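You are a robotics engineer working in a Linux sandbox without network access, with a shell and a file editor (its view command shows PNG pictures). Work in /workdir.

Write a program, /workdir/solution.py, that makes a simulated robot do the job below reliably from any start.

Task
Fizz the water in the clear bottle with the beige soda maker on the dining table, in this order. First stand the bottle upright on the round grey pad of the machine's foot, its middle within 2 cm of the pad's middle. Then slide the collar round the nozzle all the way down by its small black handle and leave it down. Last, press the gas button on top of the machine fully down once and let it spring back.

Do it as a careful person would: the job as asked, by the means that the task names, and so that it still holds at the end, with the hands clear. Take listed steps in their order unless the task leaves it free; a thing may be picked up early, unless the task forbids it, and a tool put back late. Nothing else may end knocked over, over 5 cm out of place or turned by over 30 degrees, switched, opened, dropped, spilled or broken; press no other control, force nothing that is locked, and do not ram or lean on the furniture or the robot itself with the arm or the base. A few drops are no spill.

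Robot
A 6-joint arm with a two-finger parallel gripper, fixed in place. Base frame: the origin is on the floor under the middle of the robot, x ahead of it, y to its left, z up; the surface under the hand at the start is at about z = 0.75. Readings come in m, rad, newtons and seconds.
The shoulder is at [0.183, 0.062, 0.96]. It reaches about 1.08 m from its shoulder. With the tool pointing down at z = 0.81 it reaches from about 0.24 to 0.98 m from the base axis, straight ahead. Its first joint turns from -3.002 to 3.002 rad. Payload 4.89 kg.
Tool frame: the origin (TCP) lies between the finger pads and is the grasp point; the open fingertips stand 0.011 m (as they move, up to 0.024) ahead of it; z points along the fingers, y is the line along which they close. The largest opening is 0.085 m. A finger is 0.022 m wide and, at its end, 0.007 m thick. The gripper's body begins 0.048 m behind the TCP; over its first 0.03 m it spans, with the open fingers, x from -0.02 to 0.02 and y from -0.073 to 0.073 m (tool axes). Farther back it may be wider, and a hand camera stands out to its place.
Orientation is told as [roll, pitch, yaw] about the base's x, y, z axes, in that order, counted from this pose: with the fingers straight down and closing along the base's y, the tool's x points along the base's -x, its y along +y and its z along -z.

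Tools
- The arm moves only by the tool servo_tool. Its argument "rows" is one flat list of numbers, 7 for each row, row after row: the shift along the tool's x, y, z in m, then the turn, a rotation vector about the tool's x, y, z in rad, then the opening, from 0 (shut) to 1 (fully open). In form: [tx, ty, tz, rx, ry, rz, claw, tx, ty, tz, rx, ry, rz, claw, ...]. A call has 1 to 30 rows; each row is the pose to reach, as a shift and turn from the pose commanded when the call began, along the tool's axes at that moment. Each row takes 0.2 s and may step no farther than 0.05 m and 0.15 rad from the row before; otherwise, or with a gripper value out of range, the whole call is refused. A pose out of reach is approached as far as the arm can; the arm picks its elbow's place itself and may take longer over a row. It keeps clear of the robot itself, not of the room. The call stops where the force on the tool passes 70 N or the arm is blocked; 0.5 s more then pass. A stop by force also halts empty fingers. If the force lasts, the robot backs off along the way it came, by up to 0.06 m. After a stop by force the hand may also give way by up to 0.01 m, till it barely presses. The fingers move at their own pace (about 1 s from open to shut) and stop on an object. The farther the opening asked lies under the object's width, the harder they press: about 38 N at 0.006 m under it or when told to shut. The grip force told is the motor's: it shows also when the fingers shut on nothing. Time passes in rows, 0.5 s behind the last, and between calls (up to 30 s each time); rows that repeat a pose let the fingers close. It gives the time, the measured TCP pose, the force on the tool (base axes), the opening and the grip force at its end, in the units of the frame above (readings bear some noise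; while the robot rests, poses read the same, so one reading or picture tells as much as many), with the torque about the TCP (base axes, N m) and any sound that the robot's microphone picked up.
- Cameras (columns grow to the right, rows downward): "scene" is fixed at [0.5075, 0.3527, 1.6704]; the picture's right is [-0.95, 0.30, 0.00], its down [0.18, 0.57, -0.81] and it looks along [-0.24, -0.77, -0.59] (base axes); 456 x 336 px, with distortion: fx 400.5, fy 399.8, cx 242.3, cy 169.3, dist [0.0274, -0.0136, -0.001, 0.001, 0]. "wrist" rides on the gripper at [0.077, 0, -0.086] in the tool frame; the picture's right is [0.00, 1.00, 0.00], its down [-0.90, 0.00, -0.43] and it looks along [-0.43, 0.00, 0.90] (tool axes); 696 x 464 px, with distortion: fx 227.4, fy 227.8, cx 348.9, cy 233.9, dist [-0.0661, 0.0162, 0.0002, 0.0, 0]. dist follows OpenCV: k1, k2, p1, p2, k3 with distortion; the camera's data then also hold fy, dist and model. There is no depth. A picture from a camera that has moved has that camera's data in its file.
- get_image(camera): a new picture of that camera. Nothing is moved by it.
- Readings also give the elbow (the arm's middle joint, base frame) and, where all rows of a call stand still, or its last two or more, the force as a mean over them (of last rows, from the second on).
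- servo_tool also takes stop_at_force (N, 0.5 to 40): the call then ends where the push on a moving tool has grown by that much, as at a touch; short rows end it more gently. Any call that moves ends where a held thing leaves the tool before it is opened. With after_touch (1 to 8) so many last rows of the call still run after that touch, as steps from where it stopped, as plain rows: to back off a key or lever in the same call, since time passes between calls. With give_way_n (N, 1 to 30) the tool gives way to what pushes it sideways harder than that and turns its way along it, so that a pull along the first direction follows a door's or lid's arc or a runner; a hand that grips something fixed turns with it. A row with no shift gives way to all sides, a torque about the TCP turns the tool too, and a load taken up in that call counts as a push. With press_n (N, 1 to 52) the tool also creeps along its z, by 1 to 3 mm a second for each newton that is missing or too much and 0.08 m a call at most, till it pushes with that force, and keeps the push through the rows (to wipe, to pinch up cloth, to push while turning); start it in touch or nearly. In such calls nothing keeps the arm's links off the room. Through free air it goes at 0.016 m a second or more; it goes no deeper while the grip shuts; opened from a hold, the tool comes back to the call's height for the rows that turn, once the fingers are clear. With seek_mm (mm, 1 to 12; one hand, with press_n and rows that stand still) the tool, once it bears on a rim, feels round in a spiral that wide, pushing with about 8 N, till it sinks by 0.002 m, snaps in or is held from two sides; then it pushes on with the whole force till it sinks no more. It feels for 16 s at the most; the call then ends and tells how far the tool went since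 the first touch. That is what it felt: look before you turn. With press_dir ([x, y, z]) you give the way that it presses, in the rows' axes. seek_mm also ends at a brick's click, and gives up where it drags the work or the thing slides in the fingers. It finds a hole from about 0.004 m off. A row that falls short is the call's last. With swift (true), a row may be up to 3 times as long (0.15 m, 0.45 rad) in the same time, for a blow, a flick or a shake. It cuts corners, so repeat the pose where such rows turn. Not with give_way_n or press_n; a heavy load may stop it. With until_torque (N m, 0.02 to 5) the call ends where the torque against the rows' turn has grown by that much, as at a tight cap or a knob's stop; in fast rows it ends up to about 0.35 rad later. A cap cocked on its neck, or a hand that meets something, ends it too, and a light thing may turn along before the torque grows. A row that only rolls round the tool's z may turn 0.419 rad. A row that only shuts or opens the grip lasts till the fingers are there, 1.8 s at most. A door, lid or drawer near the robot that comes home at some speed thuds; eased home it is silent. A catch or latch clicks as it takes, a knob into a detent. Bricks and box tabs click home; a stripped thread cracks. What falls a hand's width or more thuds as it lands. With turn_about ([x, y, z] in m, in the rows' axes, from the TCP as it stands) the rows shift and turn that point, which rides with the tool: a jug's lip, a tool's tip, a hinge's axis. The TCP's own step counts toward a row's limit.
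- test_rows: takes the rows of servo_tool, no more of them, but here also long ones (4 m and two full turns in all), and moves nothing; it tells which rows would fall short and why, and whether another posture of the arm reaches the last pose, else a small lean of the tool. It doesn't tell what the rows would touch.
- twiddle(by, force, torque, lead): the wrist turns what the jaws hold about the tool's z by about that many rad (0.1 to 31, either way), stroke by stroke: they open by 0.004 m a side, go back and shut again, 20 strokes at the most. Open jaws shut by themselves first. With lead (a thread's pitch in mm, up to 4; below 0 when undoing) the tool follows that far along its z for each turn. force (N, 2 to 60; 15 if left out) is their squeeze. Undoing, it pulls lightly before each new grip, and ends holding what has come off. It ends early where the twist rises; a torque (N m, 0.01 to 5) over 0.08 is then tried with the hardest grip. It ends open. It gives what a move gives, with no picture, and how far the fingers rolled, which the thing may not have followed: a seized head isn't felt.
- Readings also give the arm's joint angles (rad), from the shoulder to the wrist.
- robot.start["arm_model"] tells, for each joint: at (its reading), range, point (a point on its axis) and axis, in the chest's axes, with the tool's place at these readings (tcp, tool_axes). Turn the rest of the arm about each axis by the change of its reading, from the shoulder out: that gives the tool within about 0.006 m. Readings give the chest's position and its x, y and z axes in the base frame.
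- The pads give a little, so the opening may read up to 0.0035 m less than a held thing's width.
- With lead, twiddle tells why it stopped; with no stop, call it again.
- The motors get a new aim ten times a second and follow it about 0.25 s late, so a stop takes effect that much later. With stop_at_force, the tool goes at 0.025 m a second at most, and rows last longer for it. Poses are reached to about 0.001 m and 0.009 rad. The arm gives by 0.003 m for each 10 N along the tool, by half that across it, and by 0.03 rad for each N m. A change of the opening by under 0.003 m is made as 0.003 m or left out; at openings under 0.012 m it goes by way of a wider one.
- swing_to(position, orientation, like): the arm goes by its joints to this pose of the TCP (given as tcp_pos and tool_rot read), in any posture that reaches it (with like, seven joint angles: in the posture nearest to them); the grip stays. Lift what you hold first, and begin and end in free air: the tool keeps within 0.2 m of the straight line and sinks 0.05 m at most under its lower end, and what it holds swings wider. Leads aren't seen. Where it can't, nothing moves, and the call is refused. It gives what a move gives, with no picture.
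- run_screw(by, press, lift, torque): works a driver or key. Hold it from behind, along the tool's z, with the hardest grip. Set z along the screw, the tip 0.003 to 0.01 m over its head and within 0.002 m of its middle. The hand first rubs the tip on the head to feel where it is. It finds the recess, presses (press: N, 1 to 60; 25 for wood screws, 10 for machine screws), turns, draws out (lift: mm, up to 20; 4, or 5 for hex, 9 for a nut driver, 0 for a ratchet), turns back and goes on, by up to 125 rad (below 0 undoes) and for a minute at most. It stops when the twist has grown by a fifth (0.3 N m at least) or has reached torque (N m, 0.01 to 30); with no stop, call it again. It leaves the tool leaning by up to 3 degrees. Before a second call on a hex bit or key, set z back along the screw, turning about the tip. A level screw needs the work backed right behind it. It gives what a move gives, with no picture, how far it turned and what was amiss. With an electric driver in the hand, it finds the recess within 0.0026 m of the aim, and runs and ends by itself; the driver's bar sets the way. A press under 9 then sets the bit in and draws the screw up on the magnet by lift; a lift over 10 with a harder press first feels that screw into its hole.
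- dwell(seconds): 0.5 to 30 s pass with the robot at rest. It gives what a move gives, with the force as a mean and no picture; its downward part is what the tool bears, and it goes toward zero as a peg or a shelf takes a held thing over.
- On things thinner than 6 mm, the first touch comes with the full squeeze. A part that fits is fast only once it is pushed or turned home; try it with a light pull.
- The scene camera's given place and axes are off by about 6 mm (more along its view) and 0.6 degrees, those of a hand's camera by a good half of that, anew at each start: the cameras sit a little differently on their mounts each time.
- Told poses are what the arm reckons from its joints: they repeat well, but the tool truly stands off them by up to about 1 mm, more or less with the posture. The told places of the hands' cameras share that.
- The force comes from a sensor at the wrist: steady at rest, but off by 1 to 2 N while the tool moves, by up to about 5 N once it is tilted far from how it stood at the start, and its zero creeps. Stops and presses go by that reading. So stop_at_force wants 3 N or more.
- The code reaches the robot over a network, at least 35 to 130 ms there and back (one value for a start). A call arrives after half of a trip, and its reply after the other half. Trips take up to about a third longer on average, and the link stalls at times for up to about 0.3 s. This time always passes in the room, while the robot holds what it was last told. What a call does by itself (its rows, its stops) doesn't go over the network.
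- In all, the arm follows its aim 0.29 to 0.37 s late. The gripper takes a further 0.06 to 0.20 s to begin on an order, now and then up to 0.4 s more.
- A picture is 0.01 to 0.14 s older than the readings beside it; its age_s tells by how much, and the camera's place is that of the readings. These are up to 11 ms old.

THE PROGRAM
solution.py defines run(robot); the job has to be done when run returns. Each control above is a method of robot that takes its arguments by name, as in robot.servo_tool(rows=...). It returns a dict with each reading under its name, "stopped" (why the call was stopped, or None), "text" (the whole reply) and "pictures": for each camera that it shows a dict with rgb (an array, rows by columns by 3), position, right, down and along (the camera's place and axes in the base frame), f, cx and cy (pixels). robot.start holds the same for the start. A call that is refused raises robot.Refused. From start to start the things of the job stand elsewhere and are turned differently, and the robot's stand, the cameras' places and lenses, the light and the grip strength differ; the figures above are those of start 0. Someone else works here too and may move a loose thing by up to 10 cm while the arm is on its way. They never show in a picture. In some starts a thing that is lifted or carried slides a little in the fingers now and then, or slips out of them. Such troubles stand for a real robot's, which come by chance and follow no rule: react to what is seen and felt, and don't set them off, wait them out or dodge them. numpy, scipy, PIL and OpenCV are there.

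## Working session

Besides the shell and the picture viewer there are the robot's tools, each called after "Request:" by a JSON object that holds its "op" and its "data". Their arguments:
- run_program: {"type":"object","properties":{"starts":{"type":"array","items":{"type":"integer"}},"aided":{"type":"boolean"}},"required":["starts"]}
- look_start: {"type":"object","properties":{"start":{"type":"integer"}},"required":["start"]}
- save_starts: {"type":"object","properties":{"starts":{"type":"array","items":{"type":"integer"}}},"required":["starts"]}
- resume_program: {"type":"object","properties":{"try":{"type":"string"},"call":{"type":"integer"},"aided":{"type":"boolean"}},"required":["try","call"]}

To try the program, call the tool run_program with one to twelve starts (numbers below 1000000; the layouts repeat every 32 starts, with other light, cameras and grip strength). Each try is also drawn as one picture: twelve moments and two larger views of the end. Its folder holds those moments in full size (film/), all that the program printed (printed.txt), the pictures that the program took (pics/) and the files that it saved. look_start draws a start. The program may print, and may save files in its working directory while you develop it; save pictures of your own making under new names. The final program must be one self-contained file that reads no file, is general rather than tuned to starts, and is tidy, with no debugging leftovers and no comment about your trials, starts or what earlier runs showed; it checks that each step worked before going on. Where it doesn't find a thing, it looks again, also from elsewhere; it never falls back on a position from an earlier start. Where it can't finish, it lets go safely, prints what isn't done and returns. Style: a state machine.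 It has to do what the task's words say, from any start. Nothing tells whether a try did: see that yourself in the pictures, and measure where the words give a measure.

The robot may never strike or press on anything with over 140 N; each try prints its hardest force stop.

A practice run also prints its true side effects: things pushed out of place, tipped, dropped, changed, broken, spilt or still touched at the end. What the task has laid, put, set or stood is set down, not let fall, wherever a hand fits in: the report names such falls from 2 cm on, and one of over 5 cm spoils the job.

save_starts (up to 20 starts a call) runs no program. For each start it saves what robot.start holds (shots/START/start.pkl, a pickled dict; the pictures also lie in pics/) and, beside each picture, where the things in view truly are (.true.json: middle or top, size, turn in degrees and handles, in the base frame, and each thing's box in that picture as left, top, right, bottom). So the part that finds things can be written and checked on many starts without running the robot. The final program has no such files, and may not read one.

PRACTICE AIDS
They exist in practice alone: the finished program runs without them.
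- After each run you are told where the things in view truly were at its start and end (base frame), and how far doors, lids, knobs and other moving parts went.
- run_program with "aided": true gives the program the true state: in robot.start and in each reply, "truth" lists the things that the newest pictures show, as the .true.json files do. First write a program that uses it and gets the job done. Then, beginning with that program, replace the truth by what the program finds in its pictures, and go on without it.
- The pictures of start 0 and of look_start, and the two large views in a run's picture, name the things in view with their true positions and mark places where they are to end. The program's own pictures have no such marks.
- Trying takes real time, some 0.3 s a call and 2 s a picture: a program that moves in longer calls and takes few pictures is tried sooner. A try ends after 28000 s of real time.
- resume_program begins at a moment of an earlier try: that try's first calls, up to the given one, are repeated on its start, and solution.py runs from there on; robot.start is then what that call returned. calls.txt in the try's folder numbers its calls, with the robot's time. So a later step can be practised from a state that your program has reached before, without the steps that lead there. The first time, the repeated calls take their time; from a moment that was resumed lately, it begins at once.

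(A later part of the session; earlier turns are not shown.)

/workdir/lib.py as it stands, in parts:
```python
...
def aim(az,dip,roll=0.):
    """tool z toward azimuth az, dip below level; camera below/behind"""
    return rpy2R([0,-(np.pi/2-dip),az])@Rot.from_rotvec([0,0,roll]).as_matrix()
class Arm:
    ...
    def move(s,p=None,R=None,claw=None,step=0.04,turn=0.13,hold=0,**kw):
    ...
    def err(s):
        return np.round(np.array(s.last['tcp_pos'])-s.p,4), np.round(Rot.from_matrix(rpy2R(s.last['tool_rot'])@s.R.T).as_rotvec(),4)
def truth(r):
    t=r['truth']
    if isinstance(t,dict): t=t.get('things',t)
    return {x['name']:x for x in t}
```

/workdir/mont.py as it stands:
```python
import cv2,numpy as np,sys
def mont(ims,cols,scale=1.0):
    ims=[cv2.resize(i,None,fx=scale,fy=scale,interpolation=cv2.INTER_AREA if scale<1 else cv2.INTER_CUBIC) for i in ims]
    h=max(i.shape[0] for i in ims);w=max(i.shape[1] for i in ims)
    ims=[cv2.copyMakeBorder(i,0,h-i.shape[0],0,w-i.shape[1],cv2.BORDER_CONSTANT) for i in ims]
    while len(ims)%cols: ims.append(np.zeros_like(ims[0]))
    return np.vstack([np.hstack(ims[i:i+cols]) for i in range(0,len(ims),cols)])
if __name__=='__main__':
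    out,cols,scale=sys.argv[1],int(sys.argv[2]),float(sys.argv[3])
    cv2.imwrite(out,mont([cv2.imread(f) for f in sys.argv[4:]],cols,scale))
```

```bash
cd /workdir; cat > exp2.py <<'E'
def run(robot):
    T=truth(robot.start)
    a=Arm(robot); Z=np.array([0,0,1.])
    pad=np.array(T['soda maker foot']['top']); yaw=np.radians(T['soda maker foot']['yaw']+90)
    F=-np.array([np.cos(yaw),np.sin(yaw),0])
    shots=[]
    def log(tag):
        l=a.last; print(tag,l['clock'],'p',l['tcp_pos'],'e',a.err()[0],'F',l['ft_force'],'T',l['torque'],'w',l['grip_width'],l['gripper_force'],'q',l['joint angles'],l['stopped'],[x for x in l['text'].split('\n') if 'sound' in x or 'heard' in x])
    def snap(tag,cams=('wrist',)):
        for c in cams:
            r=robot.get_image(camera=c); T.update(truth(r))
            shots.append((tag,c,r['pictures'][c],{k:v for k,v in r.items() if k!='pictures'}))
        log(tag); print('    bottle',T['soda bottle']['centre'],T['soda bottle'].get('tilt'),'collar',T['bottle collar']['now'],'button',T['gas button']['now'])
    b=np.array(T['soda bottle']['centre']); b[2]=0.75
    az=np.radians(-85 if b[0]<0.52 else -65); f=np.array([np.cos(az),np.sin(az),0]); dip=np.radians(18)
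    a.move(b-0.10*f+0.42*Z,aim(az,np.radians(60))); snap('high')
    b=np.array(T['soda bottle']['centre']); b[2]=0.75
    a.move(b-0.12*f+0.27*Z,aim(az,np.radians(35))); snap('mid')
    b=np.array(T['soda bottle']['centre']); b[2]=0.75
    R=aim(az,dip); g=b-0.003*f+0.132*Z
    a.move(g-0.075*f+0.015*Z,R); snap('pre')
    b=np.array(T['soda bottle']['centre']); b[2]=0.75; g=b-0.003*f+0.132*Z
    a.move(g,R,step=0.015); log('in')
    a.move(claw=0.0,hold=2); snap('shut')
    a.move(g+0.027*Z,step=0.007,hold=2); snap('lift',('wrist','scene'))
    az2=np.radians(-80); f2=np.array([np.cos(az2),np.sin(az2),0]); R2=aim(az2,dip)
    a.move(pad+0.11*F-0.003*f2+0.145*Z,R2,step=0.02,turn=0.06,hold=2); snap('front')
    a.move(pad-0.003*f2+0.145*Z,R2,step=0.015,hold=2); snap('over',('wrist','scene'))
    a.move(a.p-0.025*Z,step=0.002,stop_at_force=4); log('down'); print(a.last['text'])
    a.move(hold=2); log('rest')
    a.move(claw=1.0,hold=1); log('open')
    a.move(a.p-0.085*f2+0.02*Z,step=0.02); snap('back')
    a.move(pad+0.13*F+0.33*Z,aim(yaw,np.radians(35)),claw=0.0); snap('collarlook')
    Rc=aim(yaw,np.radians(35))
    tip=pad+0.043*F; tip[2]=1.062
    a.move(tip-0.02*Rc[:,2],Rc,step=0.02); snap('abovehandle',('wrist','scene'))
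    for k in range(20):
        a.move(a.p-0.004*Z,step=0.002,hold=2); log('push%d'%k)
        if a.last['ft_force'][2]>42 or a.last['stopped']: break
    snap('pushed',('wrist','scene'))
    a.move(a.p+0.02*Z+0.01*F,step=0.01); a.move(a.p+0.06*F); snap('collardone')
    a.move(pad+0.10*F+0.44*Z,aim(yaw,np.radians(60)));
    btn=np.array(T['gas button']['handles'][0])
    a.move(btn+0.05*Z,aim(yaw,np.radians(90))); snap('abovebutton')
    a.move(btn+0.028*Z,step=0.01)
    for k in range(20):
        a.move(a.p-0.0015*Z,step=0.002,hold=2); log('btn%d'%k)
        if a.last['ft_force'][2]>42 or a.last['stopped']: break
    snap('pressed')
    a.move(btn+0.08*Z,step=0.01); snap('end')
    pickle.dump(shots,open('shots.pkl','wb'))
E
cat lib.py exp2.py > solution.py
```

```text
(no output)
```

Request:
{"op": "run_program", "data": {"starts": [8], "aided": true}}

```text
start 8: the program ran to its end; ended at 95 s after 77 calls; force stops 0; side effects: none; picture: runs/004_start8/film.png
truly, at the start (base frame, m): soda bottle middle [0.585, -0.228, 0.866], turned -132.0 degrees; soda maker foot top [0.482, -0.471, 0.764], turned -160.0 degrees; bottle collar middle [0.48, -0.464, 1.047], slid to 0.0 (shut 0.0, open 0.05); gas button middle [0.49, -0.492, 1.138], slid to -0.0 (shut 0.0, open 0.003)
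truly, at the end (base frame, m): soda bottle middle [0.482, -0.471, 0.88], turned -148.0 degrees; bottle collar middle [0.48, -0.464, 0.997], slid to 0.05 (shut 0.0, open 0.05); gas button middle [0.49, -0.492, 1.138], slid to -0.0 (shut 0.0, open 0.003); soda maker middle [0.498, -0.515, 0.942], turned -160.0 degrees
truly, parts that move: bottle collar slides from 0 (shut) to 50 (open) mm: 0 at the start, 0 to 50 on the way, 50 at the end; gas button slides from 0 (shut) to 3 (open) mm: -0 at the start, -0 to 3 on the way, -0 at the end
31.2 q [-1.059, 0.36, 0.0, 1.094, 1.456, 1.571, 0.162] None []
btn8 79.5 p [0.4896, -0.4918, 1.1615] e [-0.0004  0.0002  0.006 ] F [-1.0, 0.5, 14.7] T [0.03, -0.12, 0.03] w 0.0 31.2 q [-1.059, 0.36, 0.0, 1.096, 1.459, 1.571, 0.162] None []
btn9 80.7 p [0.4896, -0.4918, 1.1614] e [-0.0004  0.0002  0.0074] F [-0.6, 0.3, 16.8] T [0.08, -0.08, 0.03] w 0.0 30.7 q [-1.059, 0.358, 0.0, 1.098, 1.459, 1.571, 0.162] None []
btn10 82.0 p [0.4896, -0.4917, 1.1614] e [-0.0004  0.0003  0.0089] F [-0.6, 0.3, 20.8] T [0.08, -0.07, 0.05] w 0.0 30.5 q [-1.059, 0.358, 0.0, 1.1, 1.463, 1.571, 0.162] None []
btn11 83.3 p [0.4896, -0.4917, 1.1614] e [-0.0004  0.0003  0.0104] F [-0.7, 0.4, 22.7] T [0.09, -0.09, 0.04] w 0.0 31.0 q [-1.059, 0.358, 0.0, 1.1, 1.463, 1.571, 0.162] None []
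btn12 84.6 p [0.4896, -0.4917, 1.1613] e [-0.0004  0.0003  0.0118] F [-0.6, 0.1, 26.9] T [0.12, -0.1, 0.04] w 0.0 30.8 q [-1.059, 0.356, 0.0, 1.101, 1.466, 1.569, 0.162] None []
btn13 85.9 p [0.4896, -0.4917, 1.1613] e [-0.0004  0.0003  0.0133] F [-0.4, 0.3, 28.7] T [0.1, -0.09, -0.01] w 0.0 30.3 q [-1.059, 0.356, 0.0, 1.103, 1.466, 1.569, 0.162] None []
btn14 87.2 p [0.4896, -0.4917, 1.1613] e [-0.0004  0.0003  0.0148] F [-0.3, 0.1, 30.8] T [0.13, -0.07, 0.01] w 0.0 30.9 q [-1.059, 0.356, 0.0, 1.103, 1.468, 1.569, 0.162] None []
btn15 88.4 p [0.4895, -0.4917, 1.1613] e [-0.0005  0.0003  0.0163] F [-0.2, 0.0, 35.1] T [0.15, -0.08, 0.01] w 0.0 31.2 q [-1.059, 0.356, 0.0, 1.105, 1.47, 1.569, 0.162] None []
btn16 89.7 p [0.4895, -0.4917, 1.1612] e [-0.0005  0.0003  0.0177] F [-0.1, -0.2, 37.2] T [0.17, -0.08, 0.01] w 0.0 30.5 q [-1.059, 0.354, 0.0, 1.105, 1.47, 1.569, 0.162] None []
btn17 91.0 p [0.4895, -0.4916, 1.1612] e [-0.0005  0.0004  0.0192] F [0.1, -0.4, 40.9] T [0.18, -0.07, 0.02] w 0.0 30.6 q [-1.059, 0.354, 0.0, 1.107, 1.471, 1.569, 0.162] None []
btn18 92.3 p [0.4895, -0.4916, 1.1612] e [-0.0005  0.0004  0.0207] F [0.2, -0.4, 43.1] T [0.19, -0.06, 0.02] w 0.0 30.6 q [-1.059, 0.354, 0.0, 1.107, 1.473, 1.569, 0.162] None []
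pressed 92.3 p [0.4895, -0.4916, 1.1612] e [-0.0005  0.0004  0.0207] F [0.2, -0.4, 43.1] T [0.19, -0.06, 0.02] w 0.0 30.6 q [-1.059, 0.354, 0.0, 1.107, 1.473, 1.569, 0.162] None []
    bottle [0.482, -0.471, 0.88] 0 collar 0.05 button 0.003
end 94.9 p [0.4897, -0.4915, 1.2207] e [-0.0003  0.0005 -0.0003] F [-0.8, 0.3, 0.0] T [-0.05, -0.11, -0.02] w 0.0 30.1 q [-1.059, 0.394, 0.0, 0.89, 1.283, 1.571, 0.162] None []
    bottle [0.482, -0.471, 0.88] 0 collar 0.05 button -0.0
```

```bash
cd /workdir; sed -e 's/ q \[[^]]*\]//' runs/004_start8/printed.txt | grep -v '^btn1[0-9]\|^chest\|^elbow\|^joint' | cut -c1-190
```

```text
high 2.8 p [0.5422, -0.137, 1.1701] e [-0.0005  0.0004  0.0001] F [-0.9, -0.8, 1.7] T [0.19, -0.12, 0.09] w 0.0852 0.0 None []
    bottle [0.585, -0.228, 0.866] 0 collar 0.0 button -0.0
mid 4.5 p [0.5339, -0.1194, 1.0199] e [-0.0004 -0.0002 -0.0001] F [-0.9, -2.8, 1.2] T [0.36, -0.11, 0.22] w 0.0852 0.0 None []
    bottle [0.585, -0.228, 0.866] 0 collar 0.0 button -0.0
pre 6.2 p [0.5517, -0.1573, 0.8974] e [-0.0003  0.      0.0004] F [-1.1, -2.9, 0.1] T [0.15, -0.15, 0.27] w 0.0852 0.0 None []
    bottle [0.585, -0.228, 0.866] 0 collar 0.0 button -0.0
in 8.1 p [0.5836, -0.226, 0.8818] e [-0.0001 -0.0007 -0.0002] F [-0.9, -3.3, -0.2] T [0.12, -0.15, 0.27] w 0.0852 0.2 None []
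shut 9.8 p [0.5841, -0.2255, 0.882] e [ 0.0004 -0.0002  0.    ] F [-0.7, -2.8, 0.0] T [0.18, -0.3, 0.23] w 0.0772 40.6 None []
    bottle [0.585, -0.228, 0.866] 0 collar 0.0 button -0.0
lift 11.8 p [0.5841, -0.2255, 0.9087] e [ 0.0004 -0.0002 -0.0003] F [-0.7, -3.3, -7.2] T [0.11, -0.18, 0.23] w 0.0772 40.7 None []
    bottle [0.585, -0.228, 0.892] 0 collar 0.0 button -0.0
front 15.1 p [0.4443, -0.3648, 0.9083] e [ 0.0004 -0.0001 -0.0007] F [0.0, -3.7, -6.7] T [0.19, -0.1, 0.06] w 0.0772 40.0 None []
    bottle [0.444, -0.367, 0.892] 0 collar 0.0 button -0.0
over 17.9 p [0.4817, -0.4682, 0.9092] e [ 0.0002 -0.0002  0.0002] F [-0.5, -3.3, -6.5] T [0.2, -0.11, 0.11] w 0.0772 40.0 None []
    bottle [0.482, -0.471, 0.893] 0 collar 0.0 button -0.0
down 20.5 p [0.4817, -0.4683, 0.8964] e [0. 0. 0.] F [-1.0, -3.4, -4.3] T [0.2, -0.14, 0.13] w 0.0772 40.2 stopped in row 10: the force on the tool changed by as much as was asked; the comma
clock: 20.5
tcp_pos: [0.4817, -0.4683, 0.8964]
tool_rot: [-0.002, -1.257, -1.396]
ft_force: [-1.0, -3.4, -4.3]
torque: [0.2, -0.14, 0.13]
grip_width: 0.0772
gripper_force: 40.2
stopped in row 10: the force on the tool changed by as much as was asked; the commanded pose now lies on the row's line, as far along as the tool got
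rest 21.8 p [0.4818, -0.4684, 0.8964] e [ 0.0001 -0.0001  0.    ] F [-0.7, -3.5, -5.1] T [0.2, -0.12, 0.12] w 0.0772 40.2 None []
open 23.1 p [0.4818, -0.4684, 0.8964] e [ 0.0001 -0.0001  0.    ] F [-0.4, -3.3, 0.3] T [0.19, -0.11, 0.11] w 0.0852 0.0 None []
back 24.8 p [0.4665, -0.384, 0.9159] e [-0.0004  0.0006 -0.0005] F [-0.3, -3.7, -0.4] T [0.11, -0.13, 0.11] w 0.0852 0.1 None []
    bottle [0.482, -0.471, 0.88] 0 collar 0.0 button -0.0
collarlook 26.6 p [0.4362, -0.349, 1.0943] e [-0.0013 -0.0002  0.0003] F [-1.0, -2.7, 0.6] T [0.3, -0.15, 0.18] w 0.0 30.8 None []
    bottle [0.482, -0.471, 0.88] 0 collar 0.0 button -0.0
abovehandle 28.1 p [0.4612, -0.4152, 1.0735] e [-0.0005 -0.      0.    ] F [-0.9, -2.2, 0.5] T [0.24, -0.12, 0.18] w 0.0 29.9 None []
    bottle [0.482, -0.471, 0.88] 0 collar 0.0 button -0.0
push0 30.0 p [0.4613, -0.4148, 1.0691] e [-0.0004  0.0004 -0.0004] F [-0.7, -2.1, 0.9] T [0.27, -0.11, 0.17] w 0.0 30.2 None []
push1 31.7 p [0.461, -0.4147, 1.0675] e [-0.0007  0.0005  0.002 ] F [-1.0, -2.4, 4.6] T [0.25, -0.14, 0.2] w 0.0 30.7 None []
push2 33.4 p [0.4609, -0.4147, 1.0665] e [-0.0008  0.0005  0.005 ] F [-0.6, -3.1, 10.4] T [0.16, -0.19, 0.23] w 0.0 31.1 None []
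push3 35.1 p [0.4609, -0.4145, 1.0629] e [-0.0008  0.0007  0.0054] F [-0.3, -3.2, 10.5] T [0.14, -0.18, 0.2] w 0.0 31.2 None []
push4 36.8 p [0.461, -0.4147, 1.0569] e [-0.0007  0.0005  0.0034] F [0.1, -3.6, 10.6] T [0.18, -0.17, 0.18] w 0.0 30.8 None []
push5 38.5 p [0.4609, -0.4145, 1.0539] e [-0.0008  0.0007  0.0044] F [0.1, -3.5, 10.6] T [0.16, -0.17, 0.18] w 0.0 30.8 None []
push6 40.2 p [0.4609, -0.4146, 1.0504] e [-0.0008  0.0006  0.0049] F [-0.2, -3.4, 11.0] T [0.19, -0.15, 0.21] w 0.0 31.2 None []
push7 41.9 p [0.4608, -0.4144, 1.046] e [-0.0009  0.0008  0.0045] F [0.0, -3.6, 10.5] T [0.18, -0.16, 0.18] w 0.0 31.5 None []
push8 43.6 p [0.4608, -0.4147, 1.0423] e [-0.0009  0.0005  0.0048] F [-0.5, -3.0, 10.3] T [0.15, -0.17, 0.21] w 0.0 31.3 None []
push9 45.3 p [0.4609, -0.4145, 1.0379] e [-0.0008  0.0007  0.0044] F [-0.4, -3.1, 10.7] T [0.23, -0.14, 0.19] w 0.0 30.6 None []
push10 47.0 p [0.4609, -0.4145, 1.0336] e [-0.0008  0.0007  0.0041] F [-0.5, -3.1, 10.5] T [0.2, -0.16, 0.2] w 0.0 30.9 None []
push11 48.7 p [0.4609, -0.4147, 1.029] e [-0.0008  0.0005  0.0035] F [-0.7, -3.4, 10.6] T [0.2, -0.19, 0.24] w 0.0 31.0 None []
push12 50.4 p [0.4608, -0.4146, 1.0252] e [-0.0009  0.0006  0.0037] F [-0.3, -3.4, 10.7] T [0.18, -0.18, 0.2] w 0.0 30.7 None []
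push13 52.0 p [0.4609, -0.4146, 1.0221] e [-0.0008  0.0006  0.0046] F [-0.6, -3.4, 10.5] T [0.18, -0.19, 0.22] w 0.0 31.0 None []
push14 53.7 p [0.461, -0.4147, 1.0177] e [-0.0007  0.0005  0.0042] F [-0.4, -3.3, 11.0] T [0.2, -0.18, 0.2] w 0.0 31.4 None []
push15 55.4 p [0.4606, -0.4145, 1.0172] e [-0.0011  0.0007  0.0077] F [-0.7, -3.0, 17.7] T [0.08, -0.22, 0.23] w 0.0 30.9 None []
push16 57.1 p [0.4606, -0.4143, 1.017] e [-0.0011  0.0009  0.0115] F [-3.1, -2.9, 26.0] T [-0.07, -0.2, 0.19] w 0.0 30.7 None []
push17 58.8 p [0.4605, -0.4142, 1.0168] e [-0.0012  0.001   0.0153] F [-3.0, -0.2, 33.9] T [-0.08, -0.23, 0.18] w 0.0 30.6 None []
push18 60.5 p [0.4604, -0.4138, 1.0167] e [-0.0013  0.0014  0.0192] F [-2.5, -0.9, 42.2] T [-0.23, -0.29, 0.18] w 0.0 30.7 None []
pushed 60.5 p [0.4604, -0.4138, 1.0167] e [-0.0013  0.0014  0.0192] F [-2.5, -0.9, 42.2] T [-0.23, -0.29, 0.18] w 0.0 30.7 None []
    bottle [0.482, -0.471, 0.88] 0 collar 0.05 button -0.0
collardone 63.0 p [0.4368, -0.3489, 1.0162] e [-0.0009  0.0005 -0.0013] F [-0.8, -2.8, 0.5] T [0.28, -0.14, 0.19] w 0.0 30.1 None []
    bottle [0.482, -0.471, 0.88] 0 collar 0.05 button -0.0
abovebutton 66.5 p [0.4898, -0.4919, 1.1902] e [-0.0002  0.0001 -0.0008] F [-0.4, 0.2, 0.1] T [-0.01, -0.05, -0.01] w 0.0 30.2 None []
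    bottle [0.482, -0.471, 0.88] 0 collar 0.05 button -0.0
btn0 69.2 p [0.4898, -0.492, 1.1668] e [-0.0002  0.     -0.0007] F [-0.6, 0.0, 0.5] T [-0.01, -0.07, 0.01] w 0.0 30.0 None []
btn1 70.5 p [0.4897, -0.4918, 1.1659] e [-0.0003  0.0002 -0.0001] F [-0.3, -0.1, 0.4] T [0.0, -0.04, 0.02] w 0.0 30.3 None []
btn2 71.7 p [0.4898, -0.4919, 1.1642] e [-0.0002  0.0001 -0.0003] F [-0.6, 0.0, 1.7] T [0.0, -0.09, 0.01] w 0.0 30.3 None []
btn3 73.0 p [0.4896, -0.4917, 1.1629] e [-0.0004  0.0003 -0.0001] F [-0.3, -0.2, 2.4] T [-0.02, -0.07, 0.04] w 0.0 30.8 None ['heard: click']
btn4 74.3 p [0.4897, -0.4919, 1.1617] e [-0.0003  0.0001  0.0002] F [-0.8, -0.2, 3.4] T [0.02, -0.12, 0.02] w 0.0 31.1 None []
btn5 75.6 p [0.4897, -0.4919, 1.1617] e [-0.0003  0.0001  0.0017] F [-0.9, -0.2, 5.0] T [0.01, -0.15, 0.01] w 0.0 31.2 None []
btn6 76.9 p [0.4897, -0.4918, 1.1616] e [-0.0003  0.0002  0.0031] F [-0.6, 0.0, 9.0] T [0.05, -0.08, 0.01] w 0.0 31.1 None []
btn7 78.2 p [0.4897, -0.4918, 1.1616] e [-0.0003  0.0002  0.0046] F [-0.8, 0.1, 10.9] T [0.04, -0.12, 0.03] w 0.0 31.2 None []
btn8 79.5 p [0.4896, -0.4918, 1.1615] e [-0.0004  0.0002  0.006 ] F [-1.0, 0.5, 14.7] T [0.03, -0.12, 0.03] w 0.0 31.2 None []
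btn9 80.7 p [0.4896, -0.4918, 1.1614] e [-0.0004  0.0002  0.0074] F [-0.6, 0.3, 16.8] T [0.08, -0.08, 0.03] w 0.0 30.7 None []
pressed 92.3 p [0.4895, -0.4916, 1.1612] e [-0.0005  0.0004  0.0207] F [0.2, -0.4, 43.1] T [0.19, -0.06, 0.02] w 0.0 30.6 None []
    bottle [0.482, -0.471, 0.88] 0 collar 0.05 button 0.003
end 94.9 p [0.4897, -0.4915, 1.2207] e [-0.0003  0.0005 -0.0003] F [-0.8, 0.3, 0.0] T [-0.05, -0.11, -0.02] w 0.0 30.1 None []
    bottle [0.482, -0.471, 0.88] 0 collar 0.05 button -0.0
```

View /workdir/runs/004_start8/film.png

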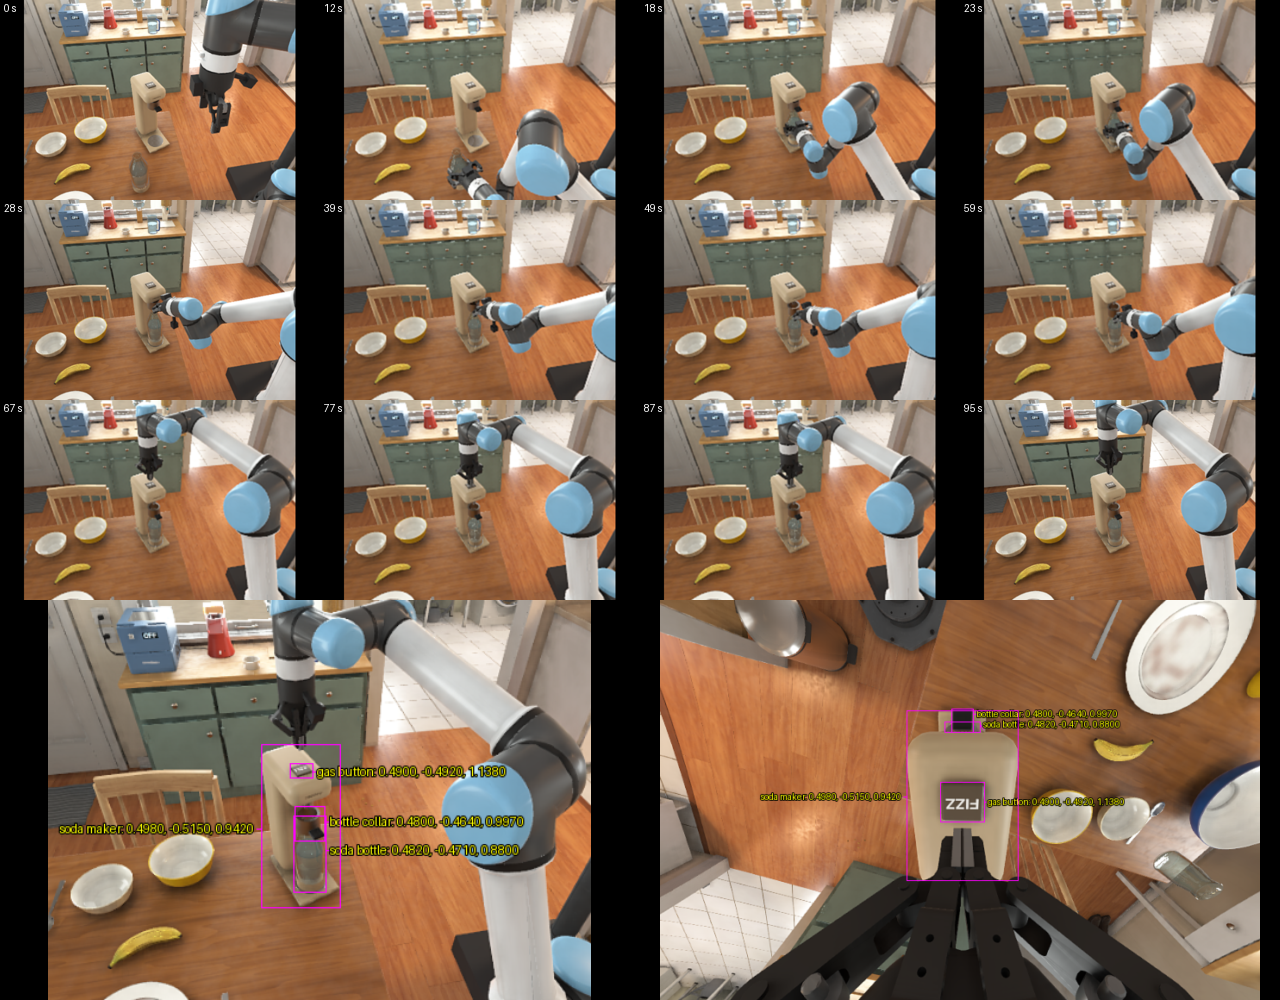

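```bash
cd /workdir; python3 -c "
import pickle,cv2
from mont import mont
S=pickle.load(open('runs/004_start8/shots.pkl','rb'))
W=[s for s in S if s[1]=='wrist' and s[0] in 'high mid pre lift front back collarlook collardone abovebutton'.split()]
print([s[0] for s in W])
cv2.imwrite('v/a.png',mont([s[2]['rgb'][:,:,::-1] for s in W],3,0.9))
"
```

```text
['high', 'mid', 'pre', 'lift', 'front', 'back', 'collarlook', 'collardone', 'abovebutton']
```

View /workdir/v/a.png

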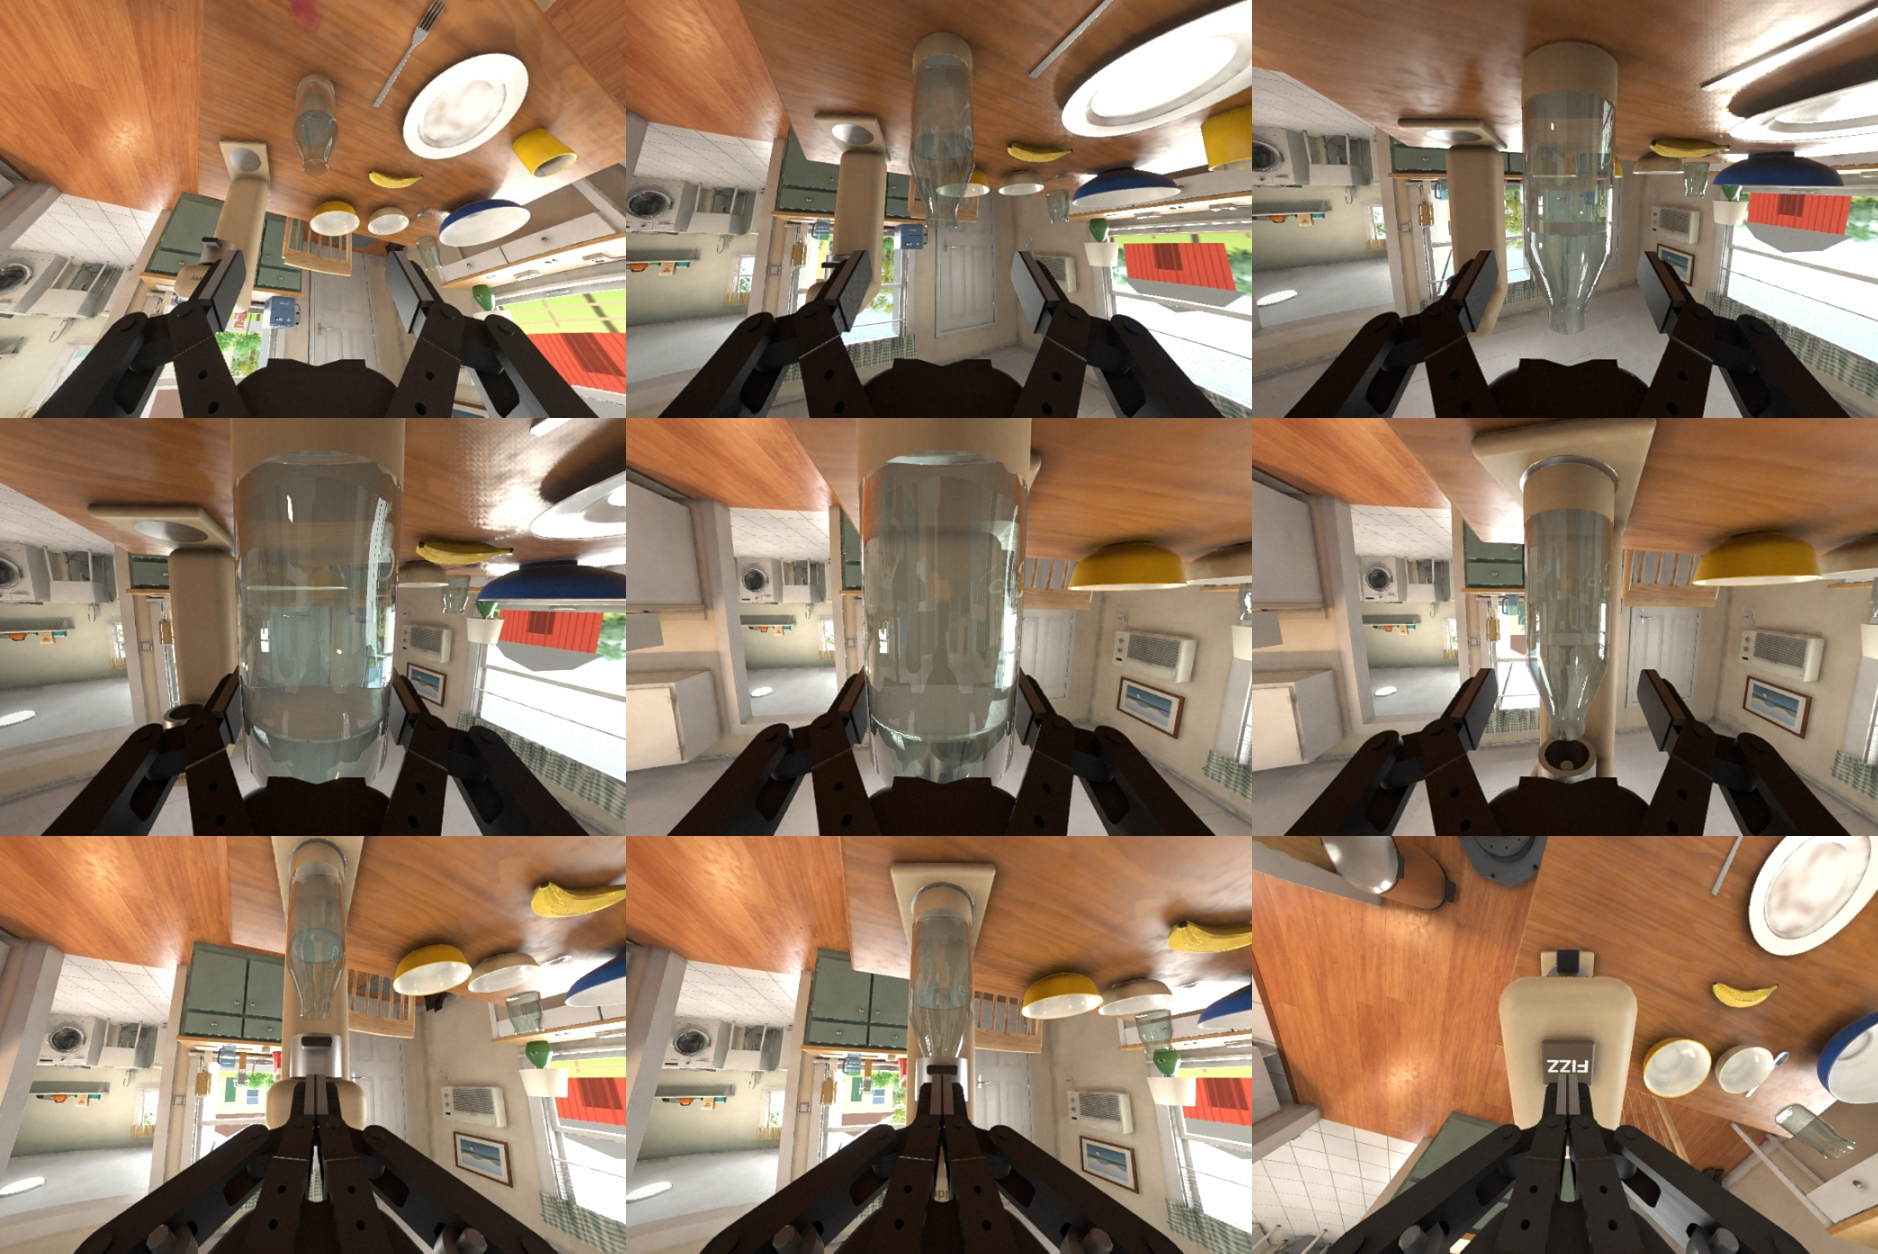

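```bash
cd /workdir; cat > motion.py <<'E'
import numpy as np, cv2, pickle
from scipy.spatial.transform import Rotation
from scipy.optimize import least_squares
UP = np.array([0.0, 0.0, 1.0])
deg = np.radians

def level(azimuth):
    return np.array([np.cos(azimuth), np.sin(azimuth), 0.0])

def tool_axes(roll, pitch, yaw):
    return Rotation.from_euler("xyz", [roll, pitch, yaw]).as_matrix() * [-1, 1, -1]

def pose(place, azimuth, dip):
    return np.array([*place, azimuth, dip])

def axes_of(p):
    return tool_axes(0.0, p[4] - np.pi / 2, p[3])

class Kinematics:
    def __init__(self, start):
        model = start["arm_model"]
        self.zero, self.points, self.axes = (np.array(model[k]) for k in ("at", "point", "axis"))
        self.range = np.array(model["range"])
        self.moving = self.range[:, 1] > self.range[:, 0]
        chest = np.array(start["chest position"])
        self.points = self.points + chest
        self.tcp, self.tool = np.array(model["tcp"]) + chest, np.array(model["tool_axes"]).T

    def forward(self, joints):
        turns = Rotation.from_rotvec(self.axes * (joints - self.zero)[:, None]).as_matrix()
        R, t, points, axes = np.eye(3), np.zeros(3), [], []
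        for point, axis, turn in zip(self.points, self.axes, turns):
            points.append(R @ point + t)
            axes.append(R @ axis)
            t, R = t + R @ (point - turn @ point), R @ turn
        return R @ self.tcp + t, R @ self.tool, np.array(points), np.array(axes)

    def follow(self, joints, start, route):
        joints, slack = np.array(joints, float), np.inf
        for goal in route:
            steps = int(max(np.linalg.norm((goal - start)[:3]) / 0.04, np.abs(goal - start)[3:].max() / 0.15)) + 1
            for p in np.linspace(start, goal, steps + 1)[1:]:
                want = axes_of(p)
                for _ in range(8):
                    tcp, tool, points, axes = self.forward(joints)
                    miss = np.r_[p[:3] - tcp, Rotation.from_matrix(want @ tool.T).as_rotvec()]
                    if np.abs(miss).max() < 1e-3:
                        break
                    J = np.vstack([np.cross(axes, tcp - points).T, axes.T])
                    joints += J.T @ np.linalg.solve(J @ J.T + 1e-4 * np.eye(6), miss)
                else:
                    return -1.0
                room = np.minimum(joints - self.range[:, 0], self.range[:, 1] - joints)
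                slack = min(slack, room[self.moving].min())
            start = goal
        return slack

class Hand:
    def __init__(self, robot):
        self.robot, self.reading, self.claw = robot, robot.start, 1.0
        self.adopt_reading()
    def adopt_reading(self):
        self.axes = tool_axes(*self.reading["tool_rot"])
        across, along = self.axes[:, 1], self.axes[:, 2]
        azimuth = np.arctan2(-across[0], across[1])
        self.pose = pose(self.place, azimuth, np.arctan2(-along[2], along @ level(azimuth)))
    @property
    def place(self): return np.array(self.reading["tcp_pos"])
    def go(self, goal, speed=0.2, claw=None, settle=0, **guard):
        self.claw = self.claw if claw is None else claw
        span = goal - self.pose
        length = max(np.linalg.norm(span[:3]), 0.3 * np.linalg.norm(span[3:]))
        count = int(1.5 * length / (0.2 * speed)) + 1
        share = np.r_[np.linspace(0, 1, count + 1)[1:], np.ones(settle)]
        path = self.pose + np.outer(share ** 2 * (3 - 2 * share), span)
        for i in range(0, len(path), 30):
            part = path[i:i + 30]
            rows = [[*self.axes.T @ (p[:3] - self.pose[:3]), *Rotation.from_matrix(self.axes.T @ axes_of(p)).as_rotvec(), self.claw] for p in part]
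            self.reading = self.robot.servo_tool(rows=np.ravel(rows).tolist(), **guard)
            if self.reading["stopped"]:
                self.adopt_reading(); return False
            self.pose, self.axes = part[-1], axes_of(part[-1])
        return True
    def shift(self, by, **how):
        return self.go(self.pose + [*by, 0, 0], **how)
def truth(r):
    t=r['truth']
    if isinstance(t,dict): t=t.get('things',t)
    return {x['name']:x for x in t}
E
cat > exp3.py <<'E'
def run(robot):
    T=truth(robot.start); h=Hand(robot); K=Kinematics(robot.start); Z=UP
    pad=np.array(T['soda maker foot']['top']); pad[2]=0.75; yaw=deg(T['soda maker foot']['yaw']+90); F=-level(yaw)
    shots=[('start',c,robot.start['pictures'][c],dict(T),robot.start['tcp_pos']) for c in ('scene','wrist')]; out=[]
    def log(tag):
        l=h.reading; out.append(' '.join(map(str,(tag,l['clock'],'p',l['tcp_pos'],'e',np.round((h.place-h.pose[:3])*1e3,1),'F',l['ft_force'],'w',l['grip_width'],l['gripper_force'],'q',l['joint angles'],l['stopped'],[x for x in l['text'].split('\n') if 'heard' in x or 'short' in x]))))
    def snap(tag,cams=('wrist',)):
        for c in cams:
            r=robot.get_image(camera=c); T.update(truth(r))
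            shots.append((tag,c,r['pictures'][c],dict(T),r['tcp_pos']))
        log(tag); out.append('    bottle %s %s collar %s'%(T['soda bottle']['centre'],T['soda bottle'].get('tilt'),T['bottle collar']['now']))
    def B():
        b=np.array(T['soda bottle']['centre']); b[2]=0.75; return b
    def route(b,az):
        f=level(az)
        return [pose(b-0.10*f+0.44*Z,az,deg(60)),pose(b-0.14*f+0.27*Z,az,deg(35)),pose(b-0.08*f+0.147*Z,az,deg(18)),pose(b-0.003*f+0.132*Z,az,deg(18))]
    try:
        for k,da in enumerate([45,0,-45]):
            az=yaw+deg(da); h.go(pose(pad-0.13*level(az)+0.45*Z,az,deg(55))); snap('survey%d'%k)
        b=B()
        sc={da:K.follow(h.reading['joint angles'],h.pose,route(b,yaw+deg(da))) for da in range(-50,31,10)}
        az=yaw+deg(max(sc,key=lambda d:min(sc[d],0.3)-0.002*abs(d))); print('az',np.degrees(az),{k:round(float(v),2) for k,v in sc.items()})
        for k,tag in enumerate(['high','mid','pre']):
            h.go(route(B(),az)[k]); snap(tag,('wrist','scene') if k==0 else ('wrist',))
        g=route(B(),az)
        if np.linalg.norm(g[2][:2]-h.pose[:2])>0.01: print('MOVED LATE'); h.go(g[2])
        h.go(g[3],speed=0.06); log('in')
        h.shift([0,0,0],claw=0.0,settle=2); log('shut')
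        h.shift(0.027*Z,speed=0.04,settle=2); snap('lift')
        def croute(az2):
            f2=level(az2); g=pose(pad-0.003*f2+0.159*Z,az2,deg(18))
            return [g+[*(0.125*F),0,0],g,g+[*(-0.085*f2+0.007*Z),0,0]]
        sc={da:K.follow(h.reading['joint angles'],h.pose,croute(yaw+deg(da))) for da in range(-30,31,10)}
        az2=yaw+deg(max(sc,key=lambda d:min(sc[d],0.3)-0.002*abs(d))); print('az2',np.degrees(az2),{k:round(float(v),2) for k,v in sc.items()})
        c=croute(az2)
        h.go(c[0],speed=0.1,settle=2); snap('front')
        h.go(c[1],speed=0.06,settle=2); snap('over')
        h.shift(-0.025*Z,speed=0.015,stop_at_force=5); log('down')
        h.shift([0,0,0],claw=1.0,settle=1); log('open')
        h.go(c[2],speed=0.08); snap('back')
        h.go(pose(pad+0.14*F+0.29*Z,yaw,deg(35)),claw=0.0); snap('collarlook')
        d=deg(22); A=axes_of(pose(pad,yaw,d)); off=0.024*A[:,2]+0.011*A[:,0]
        g=pose(pad+0.05*F+0.302*Z-off,yaw,d)
        h.go(g+[*(0.04*F),0,0]); h.go(g,speed=0.05); log('abovehandle'); f0=h.reading['ft_force'][2]
        h.shift(-0.057*Z,speed=0.04,settle=2); log('stroke')
        for k in range(12):
            z=h.place[2]; h.shift(-0.003*Z,speed=0.02,settle=2); log('push%d'%k)
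            if h.reading['ft_force'][2]>45 or z-h.place[2]<0.0005: break
        print('collar',out[-k-2][:100],'\n',out[-1][:100])
        h.go(pose(h.place+0.01*Z,yaw,d),speed=0.04); h.shift(0.05*F)
        h.go(pose(pad+0.14*F+0.29*Z,yaw,deg(35))); snap('collardone')
        h.go(pose(pad+0.13*F+0.46*Z,yaw,deg(55)))
        btn=pad-0.0225*F+0.391*Z
        h.go(pose(btn+0.07*Z,yaw,deg(90))); snap('abovebutton')
        h.go(pose(btn+0.03*Z,yaw,deg(90)),speed=0.05); log('nearbutton')
        h.go(pose(btn+0.017*Z,yaw,deg(90)),speed=0.02,settle=2); log('press'); print(out[-1][:100],out[-1][-20:])
        h.shift(-0.003*Z,speed=0.02,settle=2); log('press2'); print(out[-1][:100],out[-1][-20:])
        h.shift(0.07*Z,speed=0.05); log('end')
    finally:
        pickle.dump(shots,open('shots.pkl','wb')); open('log.txt','w').write('\n'.join(out)+'\n')
E
cat motion.py exp3.py > solution.py
```

```text
(no output)
```

Request:
{"op": "run_program", "data": {"starts": [0,1,2,9,12,13], "aided": true}}

```text
start 0: the program crashed; ended at 2 s after 2 calls; force stops 0; side effects: soda collar was not taken as far as it goes; picture: runs/005_start0/film.png
truly, at the start (base frame, m): soda bottle middle [0.4, -0.227, 0.866], turned 57.0 degrees; soda maker foot top [0.432, -0.371, 0.764], turned -160.0 degrees; bottle collar middle [0.43, -0.364, 1.047], slid to 0.0 (shut 0.0, open 0.05); gas button middle [0.44, -0.392, 1.138], slid to -0.0 (shut 0.0, open 0.003)
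truly, at the end (base frame, m): soda bottle middle [0.4, -0.227, 0.866], turned 57.0 degrees; soda maker foot top [0.432, -0.371, 0.764], turned -160.0 degrees; bottle collar middle [0.43, -0.364, 1.047], slid to 0.0 (shut 0.0, open 0.05); gas button middle [0.44, -0.392, 1.138], slid to -0.0 (shut 0.0, open 0.003); soda maker middle [0.448, -0.415, 0.942], turned -160.0 degrees
truly, parts that move: bottle collar slides from 0 (shut) to 50 (open) mm: 0 at the start, 0 to 0 on the way, 0 at the end; gas button slides from 0 (shut) to 3 (open) mm: -0 at the start, -0 to -0 on the way, -0 at the end
Traceback (most recent call last):
  File "solution.py", line 108, in run
    az=yaw+deg(da); h.go(pose(pad-0.13*level(az)+0.45*Z,az,deg(55))); snap('survey%d'%k)
                                                                      ~~~~^^^^^^^^^^^^^^
  File "solution.py", line 99, in snap
    shots.append((tag,c,r['pictures'][c],dict(T),r['tcp_pos']))
                                                 ~^^^^^^^^^^^
KeyError: 'tcp_pos'

start 1: the program crashed; ended at 3 s after 2 calls; force stops 0; side effects: soda collar was not taken as far as it goes; picture: runs/005_start1/film.png
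truly, at the start (base frame, m): soda bottle middle [0.484, -0.251, 0.866], turned -40.0 degrees; soda maker foot top [0.482, -0.471, 0.764], turned -160.0 degrees; bottle collar middle [0.48, -0.464, 1.047], slid to 0.0 (shut 0.0, open 0.05); gas button middle [0.49, -0.492, 1.138], slid to -0.0 (shut 0.0, open 0.003)
truly, at the end (base frame, m): soda bottle middle [0.484, -0.251, 0.866], turned -40.0 degrees; soda maker foot top [0.482, -0.471, 0.764], turned -160.0 degrees; bottle collar middle [0.48, -0.464, 1.047], slid to 0.0 (shut 0.0, open 0.05); gas button middle [0.49, -0.492, 1.138], slid to -0.0 (shut 0.0, open 0.003); soda maker middle [0.498, -0.515, 0.942], turned -160.0 degrees
truly, parts that move: bottle collar slides from 0 (shut) to 50 (open) mm: 0 at the start, 0 to 0 on the way, 0 at the end; gas button slides from 0 (shut) to 3 (open) mm: -0 at the start, -0 to -0 on the way, -0 at the end
Traceback (most recent call last):
  File "solution.py", line 108, in run
    az=yaw+deg(da); h.go(pose(pad-0.13*level(az)+0.45*Z,az,deg(55))); snap('survey%d'%k)
                                                                      ~~~~^^^^^^^^^^^^^^
  File "solution.py", line 99, in snap
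    shots.append((tag,c,r['pictures'][c],dict(T),r['tcp_pos']))
                                                 ~^^^^^^^^^^^
KeyError: 'tcp_pos'

start 2: the program crashed; ended at 4 s after 2 calls; force stops 0; side effects: soda collar was not taken as far as it goes; picture: runs/005_start2/film.png
truly, at the start (base frame, m): soda bottle middle [0.684, -0.264, 0.866], turned 74.0 degrees; soda maker foot top [0.482, -0.421, 0.764], turned -160.0 degrees; bottle collar middle [0.48, -0.414, 1.047], slid to 0.0 (shut 0.0, open 0.05); gas button middle [0.49, -0.442, 1.138], slid to -0.0 (shut 0.0, open 0.003)
truly, at the end (base frame, m): soda bottle middle [0.684, -0.264, 0.866], turned 74.0 degrees; soda maker foot top [0.482, -0.421, 0.764], turned -160.0 degrees; bottle collar middle [0.48, -0.414, 1.047], slid to 0.0 (shut 0.0, open 0.05); gas button middle [0.49, -0.442, 1.138], slid to -0.0 (shut 0.0, open 0.003); soda maker middle [0.498, -0.465, 0.942], turned -160.0 degrees
truly, parts that move: bottle collar slides from 0 (shut) to 50 (open) mm: 0 at the start, 0 to 0 on the way, 0 at the end; gas button slides from 0 (shut) to 3 (open) mm: -0 at the start, -0 to -0 on the way, -0 at the end
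Traceback (most recent call last):
  File "solution.py", line 108, in run
    az=yaw+deg(da); h.go(pose(pad-0.13*level(az)+0.45*Z,az,deg(55))); snap('survey%d'%k)
                                                                      ~~~~^^^^^^^^^^^^^^
  File "solution.py", line 99, in snap
    shots.append((tag,c,r['pictures'][c],dict(T),r['tcp_pos']))
                                                 ~^^^^^^^^^^^
KeyError: 'tcp_pos'

start 9: the program crashed; ended at 3 s after 2 calls; force stops 0; side effects: soda collar was not taken as far as it goes; picture: runs/005_start9/film.png
truly, at the start (base frame, m): soda bottle middle [0.429, -0.195, 0.866], turned 151.0 degrees; soda maker foot top [0.482, -0.371, 0.764], turned -160.0 degrees; bottle collar middle [0.48, -0.364, 1.047], slid to 0.0 (shut 0.0, open 0.05); gas button middle [0.49, -0.392, 1.138], slid to -0.0 (shut 0.0, open 0.003); soda maker middle [0.498, -0.415, 0.942], turned -160.0 degrees
truly, at the end (base frame, m): soda bottle middle [0.429, -0.195, 0.866], turned 151.0 degrees; soda maker foot top [0.482, -0.371, 0.764], turned -160.0 degrees; bottle collar middle [0.48, -0.364, 1.047], slid to 0.0 (shut 0.0, open 0.05); gas button middle [0.49, -0.392, 1.138], slid to -0.0 (shut 0.0, open 0.003); soda maker middle [0.498, -0.415, 0.942], turned -160.0 degrees
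truly, parts that move: bottle collar slides from 0 (shut) to 50 (open) mm: 0 at the start, 0 to 0 on the way, 0 at the end; gas button slides from 0 (shut) to 3 (open) mm: -0 at the start, -0 to -0 on the way, -0 at the end
Traceback (most recent call last):
  File "solution.py", line 108, in run
    az=yaw+deg(da); h.go(pose(pad-0.13*level(az)+0.45*Z,az,deg(55))); snap('survey%d'%k)
                                                                      ~~~~^^^^^^^^^^^^^^
  File "solution.py", line 99, in snap
    shots.append((tag,c,r['pictures'][c],dict(T),r['tcp_pos']))
                                                 ~^^^^^^^^^^^
KeyError: 'tcp_pos'

start 12: the program crashed; ended at 3 s after 2 calls; force stops 0; side effects: soda collar was not taken as far as it goes; picture: runs/005_start12/film.png
truly, at the start (base frame, m): soda bottle middle [0.561, -0.068, 0.866], turned -152.0 degrees; soda maker foot top [0.482, -0.371, 0.764], turned -160.0 degrees; bottle collar middle [0.48, -0.364, 1.047], slid to 0.0 (shut 0.0, open 0.05); gas button middle [0.49, -0.392, 1.138], slid to -0.0 (shut 0.0, open 0.003)
truly, at the end (base frame, m): soda bottle middle [0.561, -0.068, 0.866], turned -152.0 degrees; soda maker foot top [0.482, -0.371, 0.764], turned -160.0 degrees; bottle collar middle [0.48, -0.364, 1.047], slid to 0.0 (shut 0.0, open 0.05); gas button middle [0.49, -0.392, 1.138], slid to -0.0 (shut 0.0, open 0.003); soda maker middle [0.498, -0.415, 0.942], turned -160.0 degrees
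truly, parts that move: bottle collar slides from 0 (shut) to 50 (open) mm: 0 at the start, 0 to 0 on the way, 0 at the end; gas button slides from 0 (shut) to 3 (open) mm: -0 at the start, -0 to -0 on the way, -0 at the end
Traceback (most recent call last):
  File "solution.py", line 108, in run
    az=yaw+deg(da); h.go(pose(pad-0.13*level(az)+0.45*Z,az,deg(55))); snap('survey%d'%k)
                                                                      ~~~~^^^^^^^^^^^^^^
  File "solution.py", line 99, in snap
    shots.append((tag,c,r['pictures'][c],dict(T),r['tcp_pos']))
                                                 ~^^^^^^^^^^^
KeyError: 'tcp_pos'

start 13: the program crashed; ended at 4 s after 2 calls; force stops 0; side effects: soda collar was not taken as far as it goes; picture: runs/005_start13/film.png
truly, at the start (base frame, m): soda bottle middle [0.4, -0.226, 0.866], turned -148.0 degrees; soda maker foot top [0.482, -0.471, 0.764], turned -160.0 degrees; bottle collar middle [0.48, -0.464, 1.047], slid to 0.0 (shut 0.0, open 0.05); gas button middle [0.49, -0.492, 1.138], slid to -0.0 (shut 0.0, open 0.003)
truly, at the end (base frame, m): soda bottle middle [0.4, -0.226, 0.866], turned -148.0 degrees; soda maker foot top [0.482, -0.471, 0.764], turned -160.0 degrees; bottle collar middle [0.48, -0.464, 1.047], slid to 0.0 (shut 0.0, open 0.05); gas button middle [0.49, -0.492, 1.138], slid to -0.0 (shut 0.0, open 0.003); soda maker middle [0.498, -0.515, 0.942], turned -160.0 degrees
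truly, parts that move: bottle collar slides from 0 (shut) to 50 (open) mm: 0 at the start, 0 to 0 on the way, 0 at the end; gas button slides from 0 (shut) to 3 (open) mm: -0 at the start, -0 to -0 on the way, -0 at the end
Traceback (most recent call last):
  File "solution.py", line 108, in run
    az=yaw+deg(da); h.go(pose(pad-0.13*level(az)+0.45*Z,az,deg(55))); snap('survey%d'%k)
                                                                      ~~~~^^^^^^^^^^^^^^
  File "solution.py", line 99, in snap
    shots.append((tag,c,r['pictures'][c],dict(T),r['tcp_pos']))
                                                 ~^^^^^^^^^^^
KeyError: 'tcp_pos'
```

```bash
cd /workdir; sed -i "s/dict(T),r\['tcp_pos'\]))/dict(T),h.reading['tcp_pos']))/" exp3.py; cat motion.py exp3.py > solution.py; python3 -c "
import pickle
print(pickle.load(open('runs/004_start8/shots.pkl','rb'))[0][3].keys(), pickle.load(open('runs/004_start8/shots.pkl','rb'))[0][3]['text'])"
```

```text
dict_keys(['stopped', 'text', 'taken', 'truth']) taken
```

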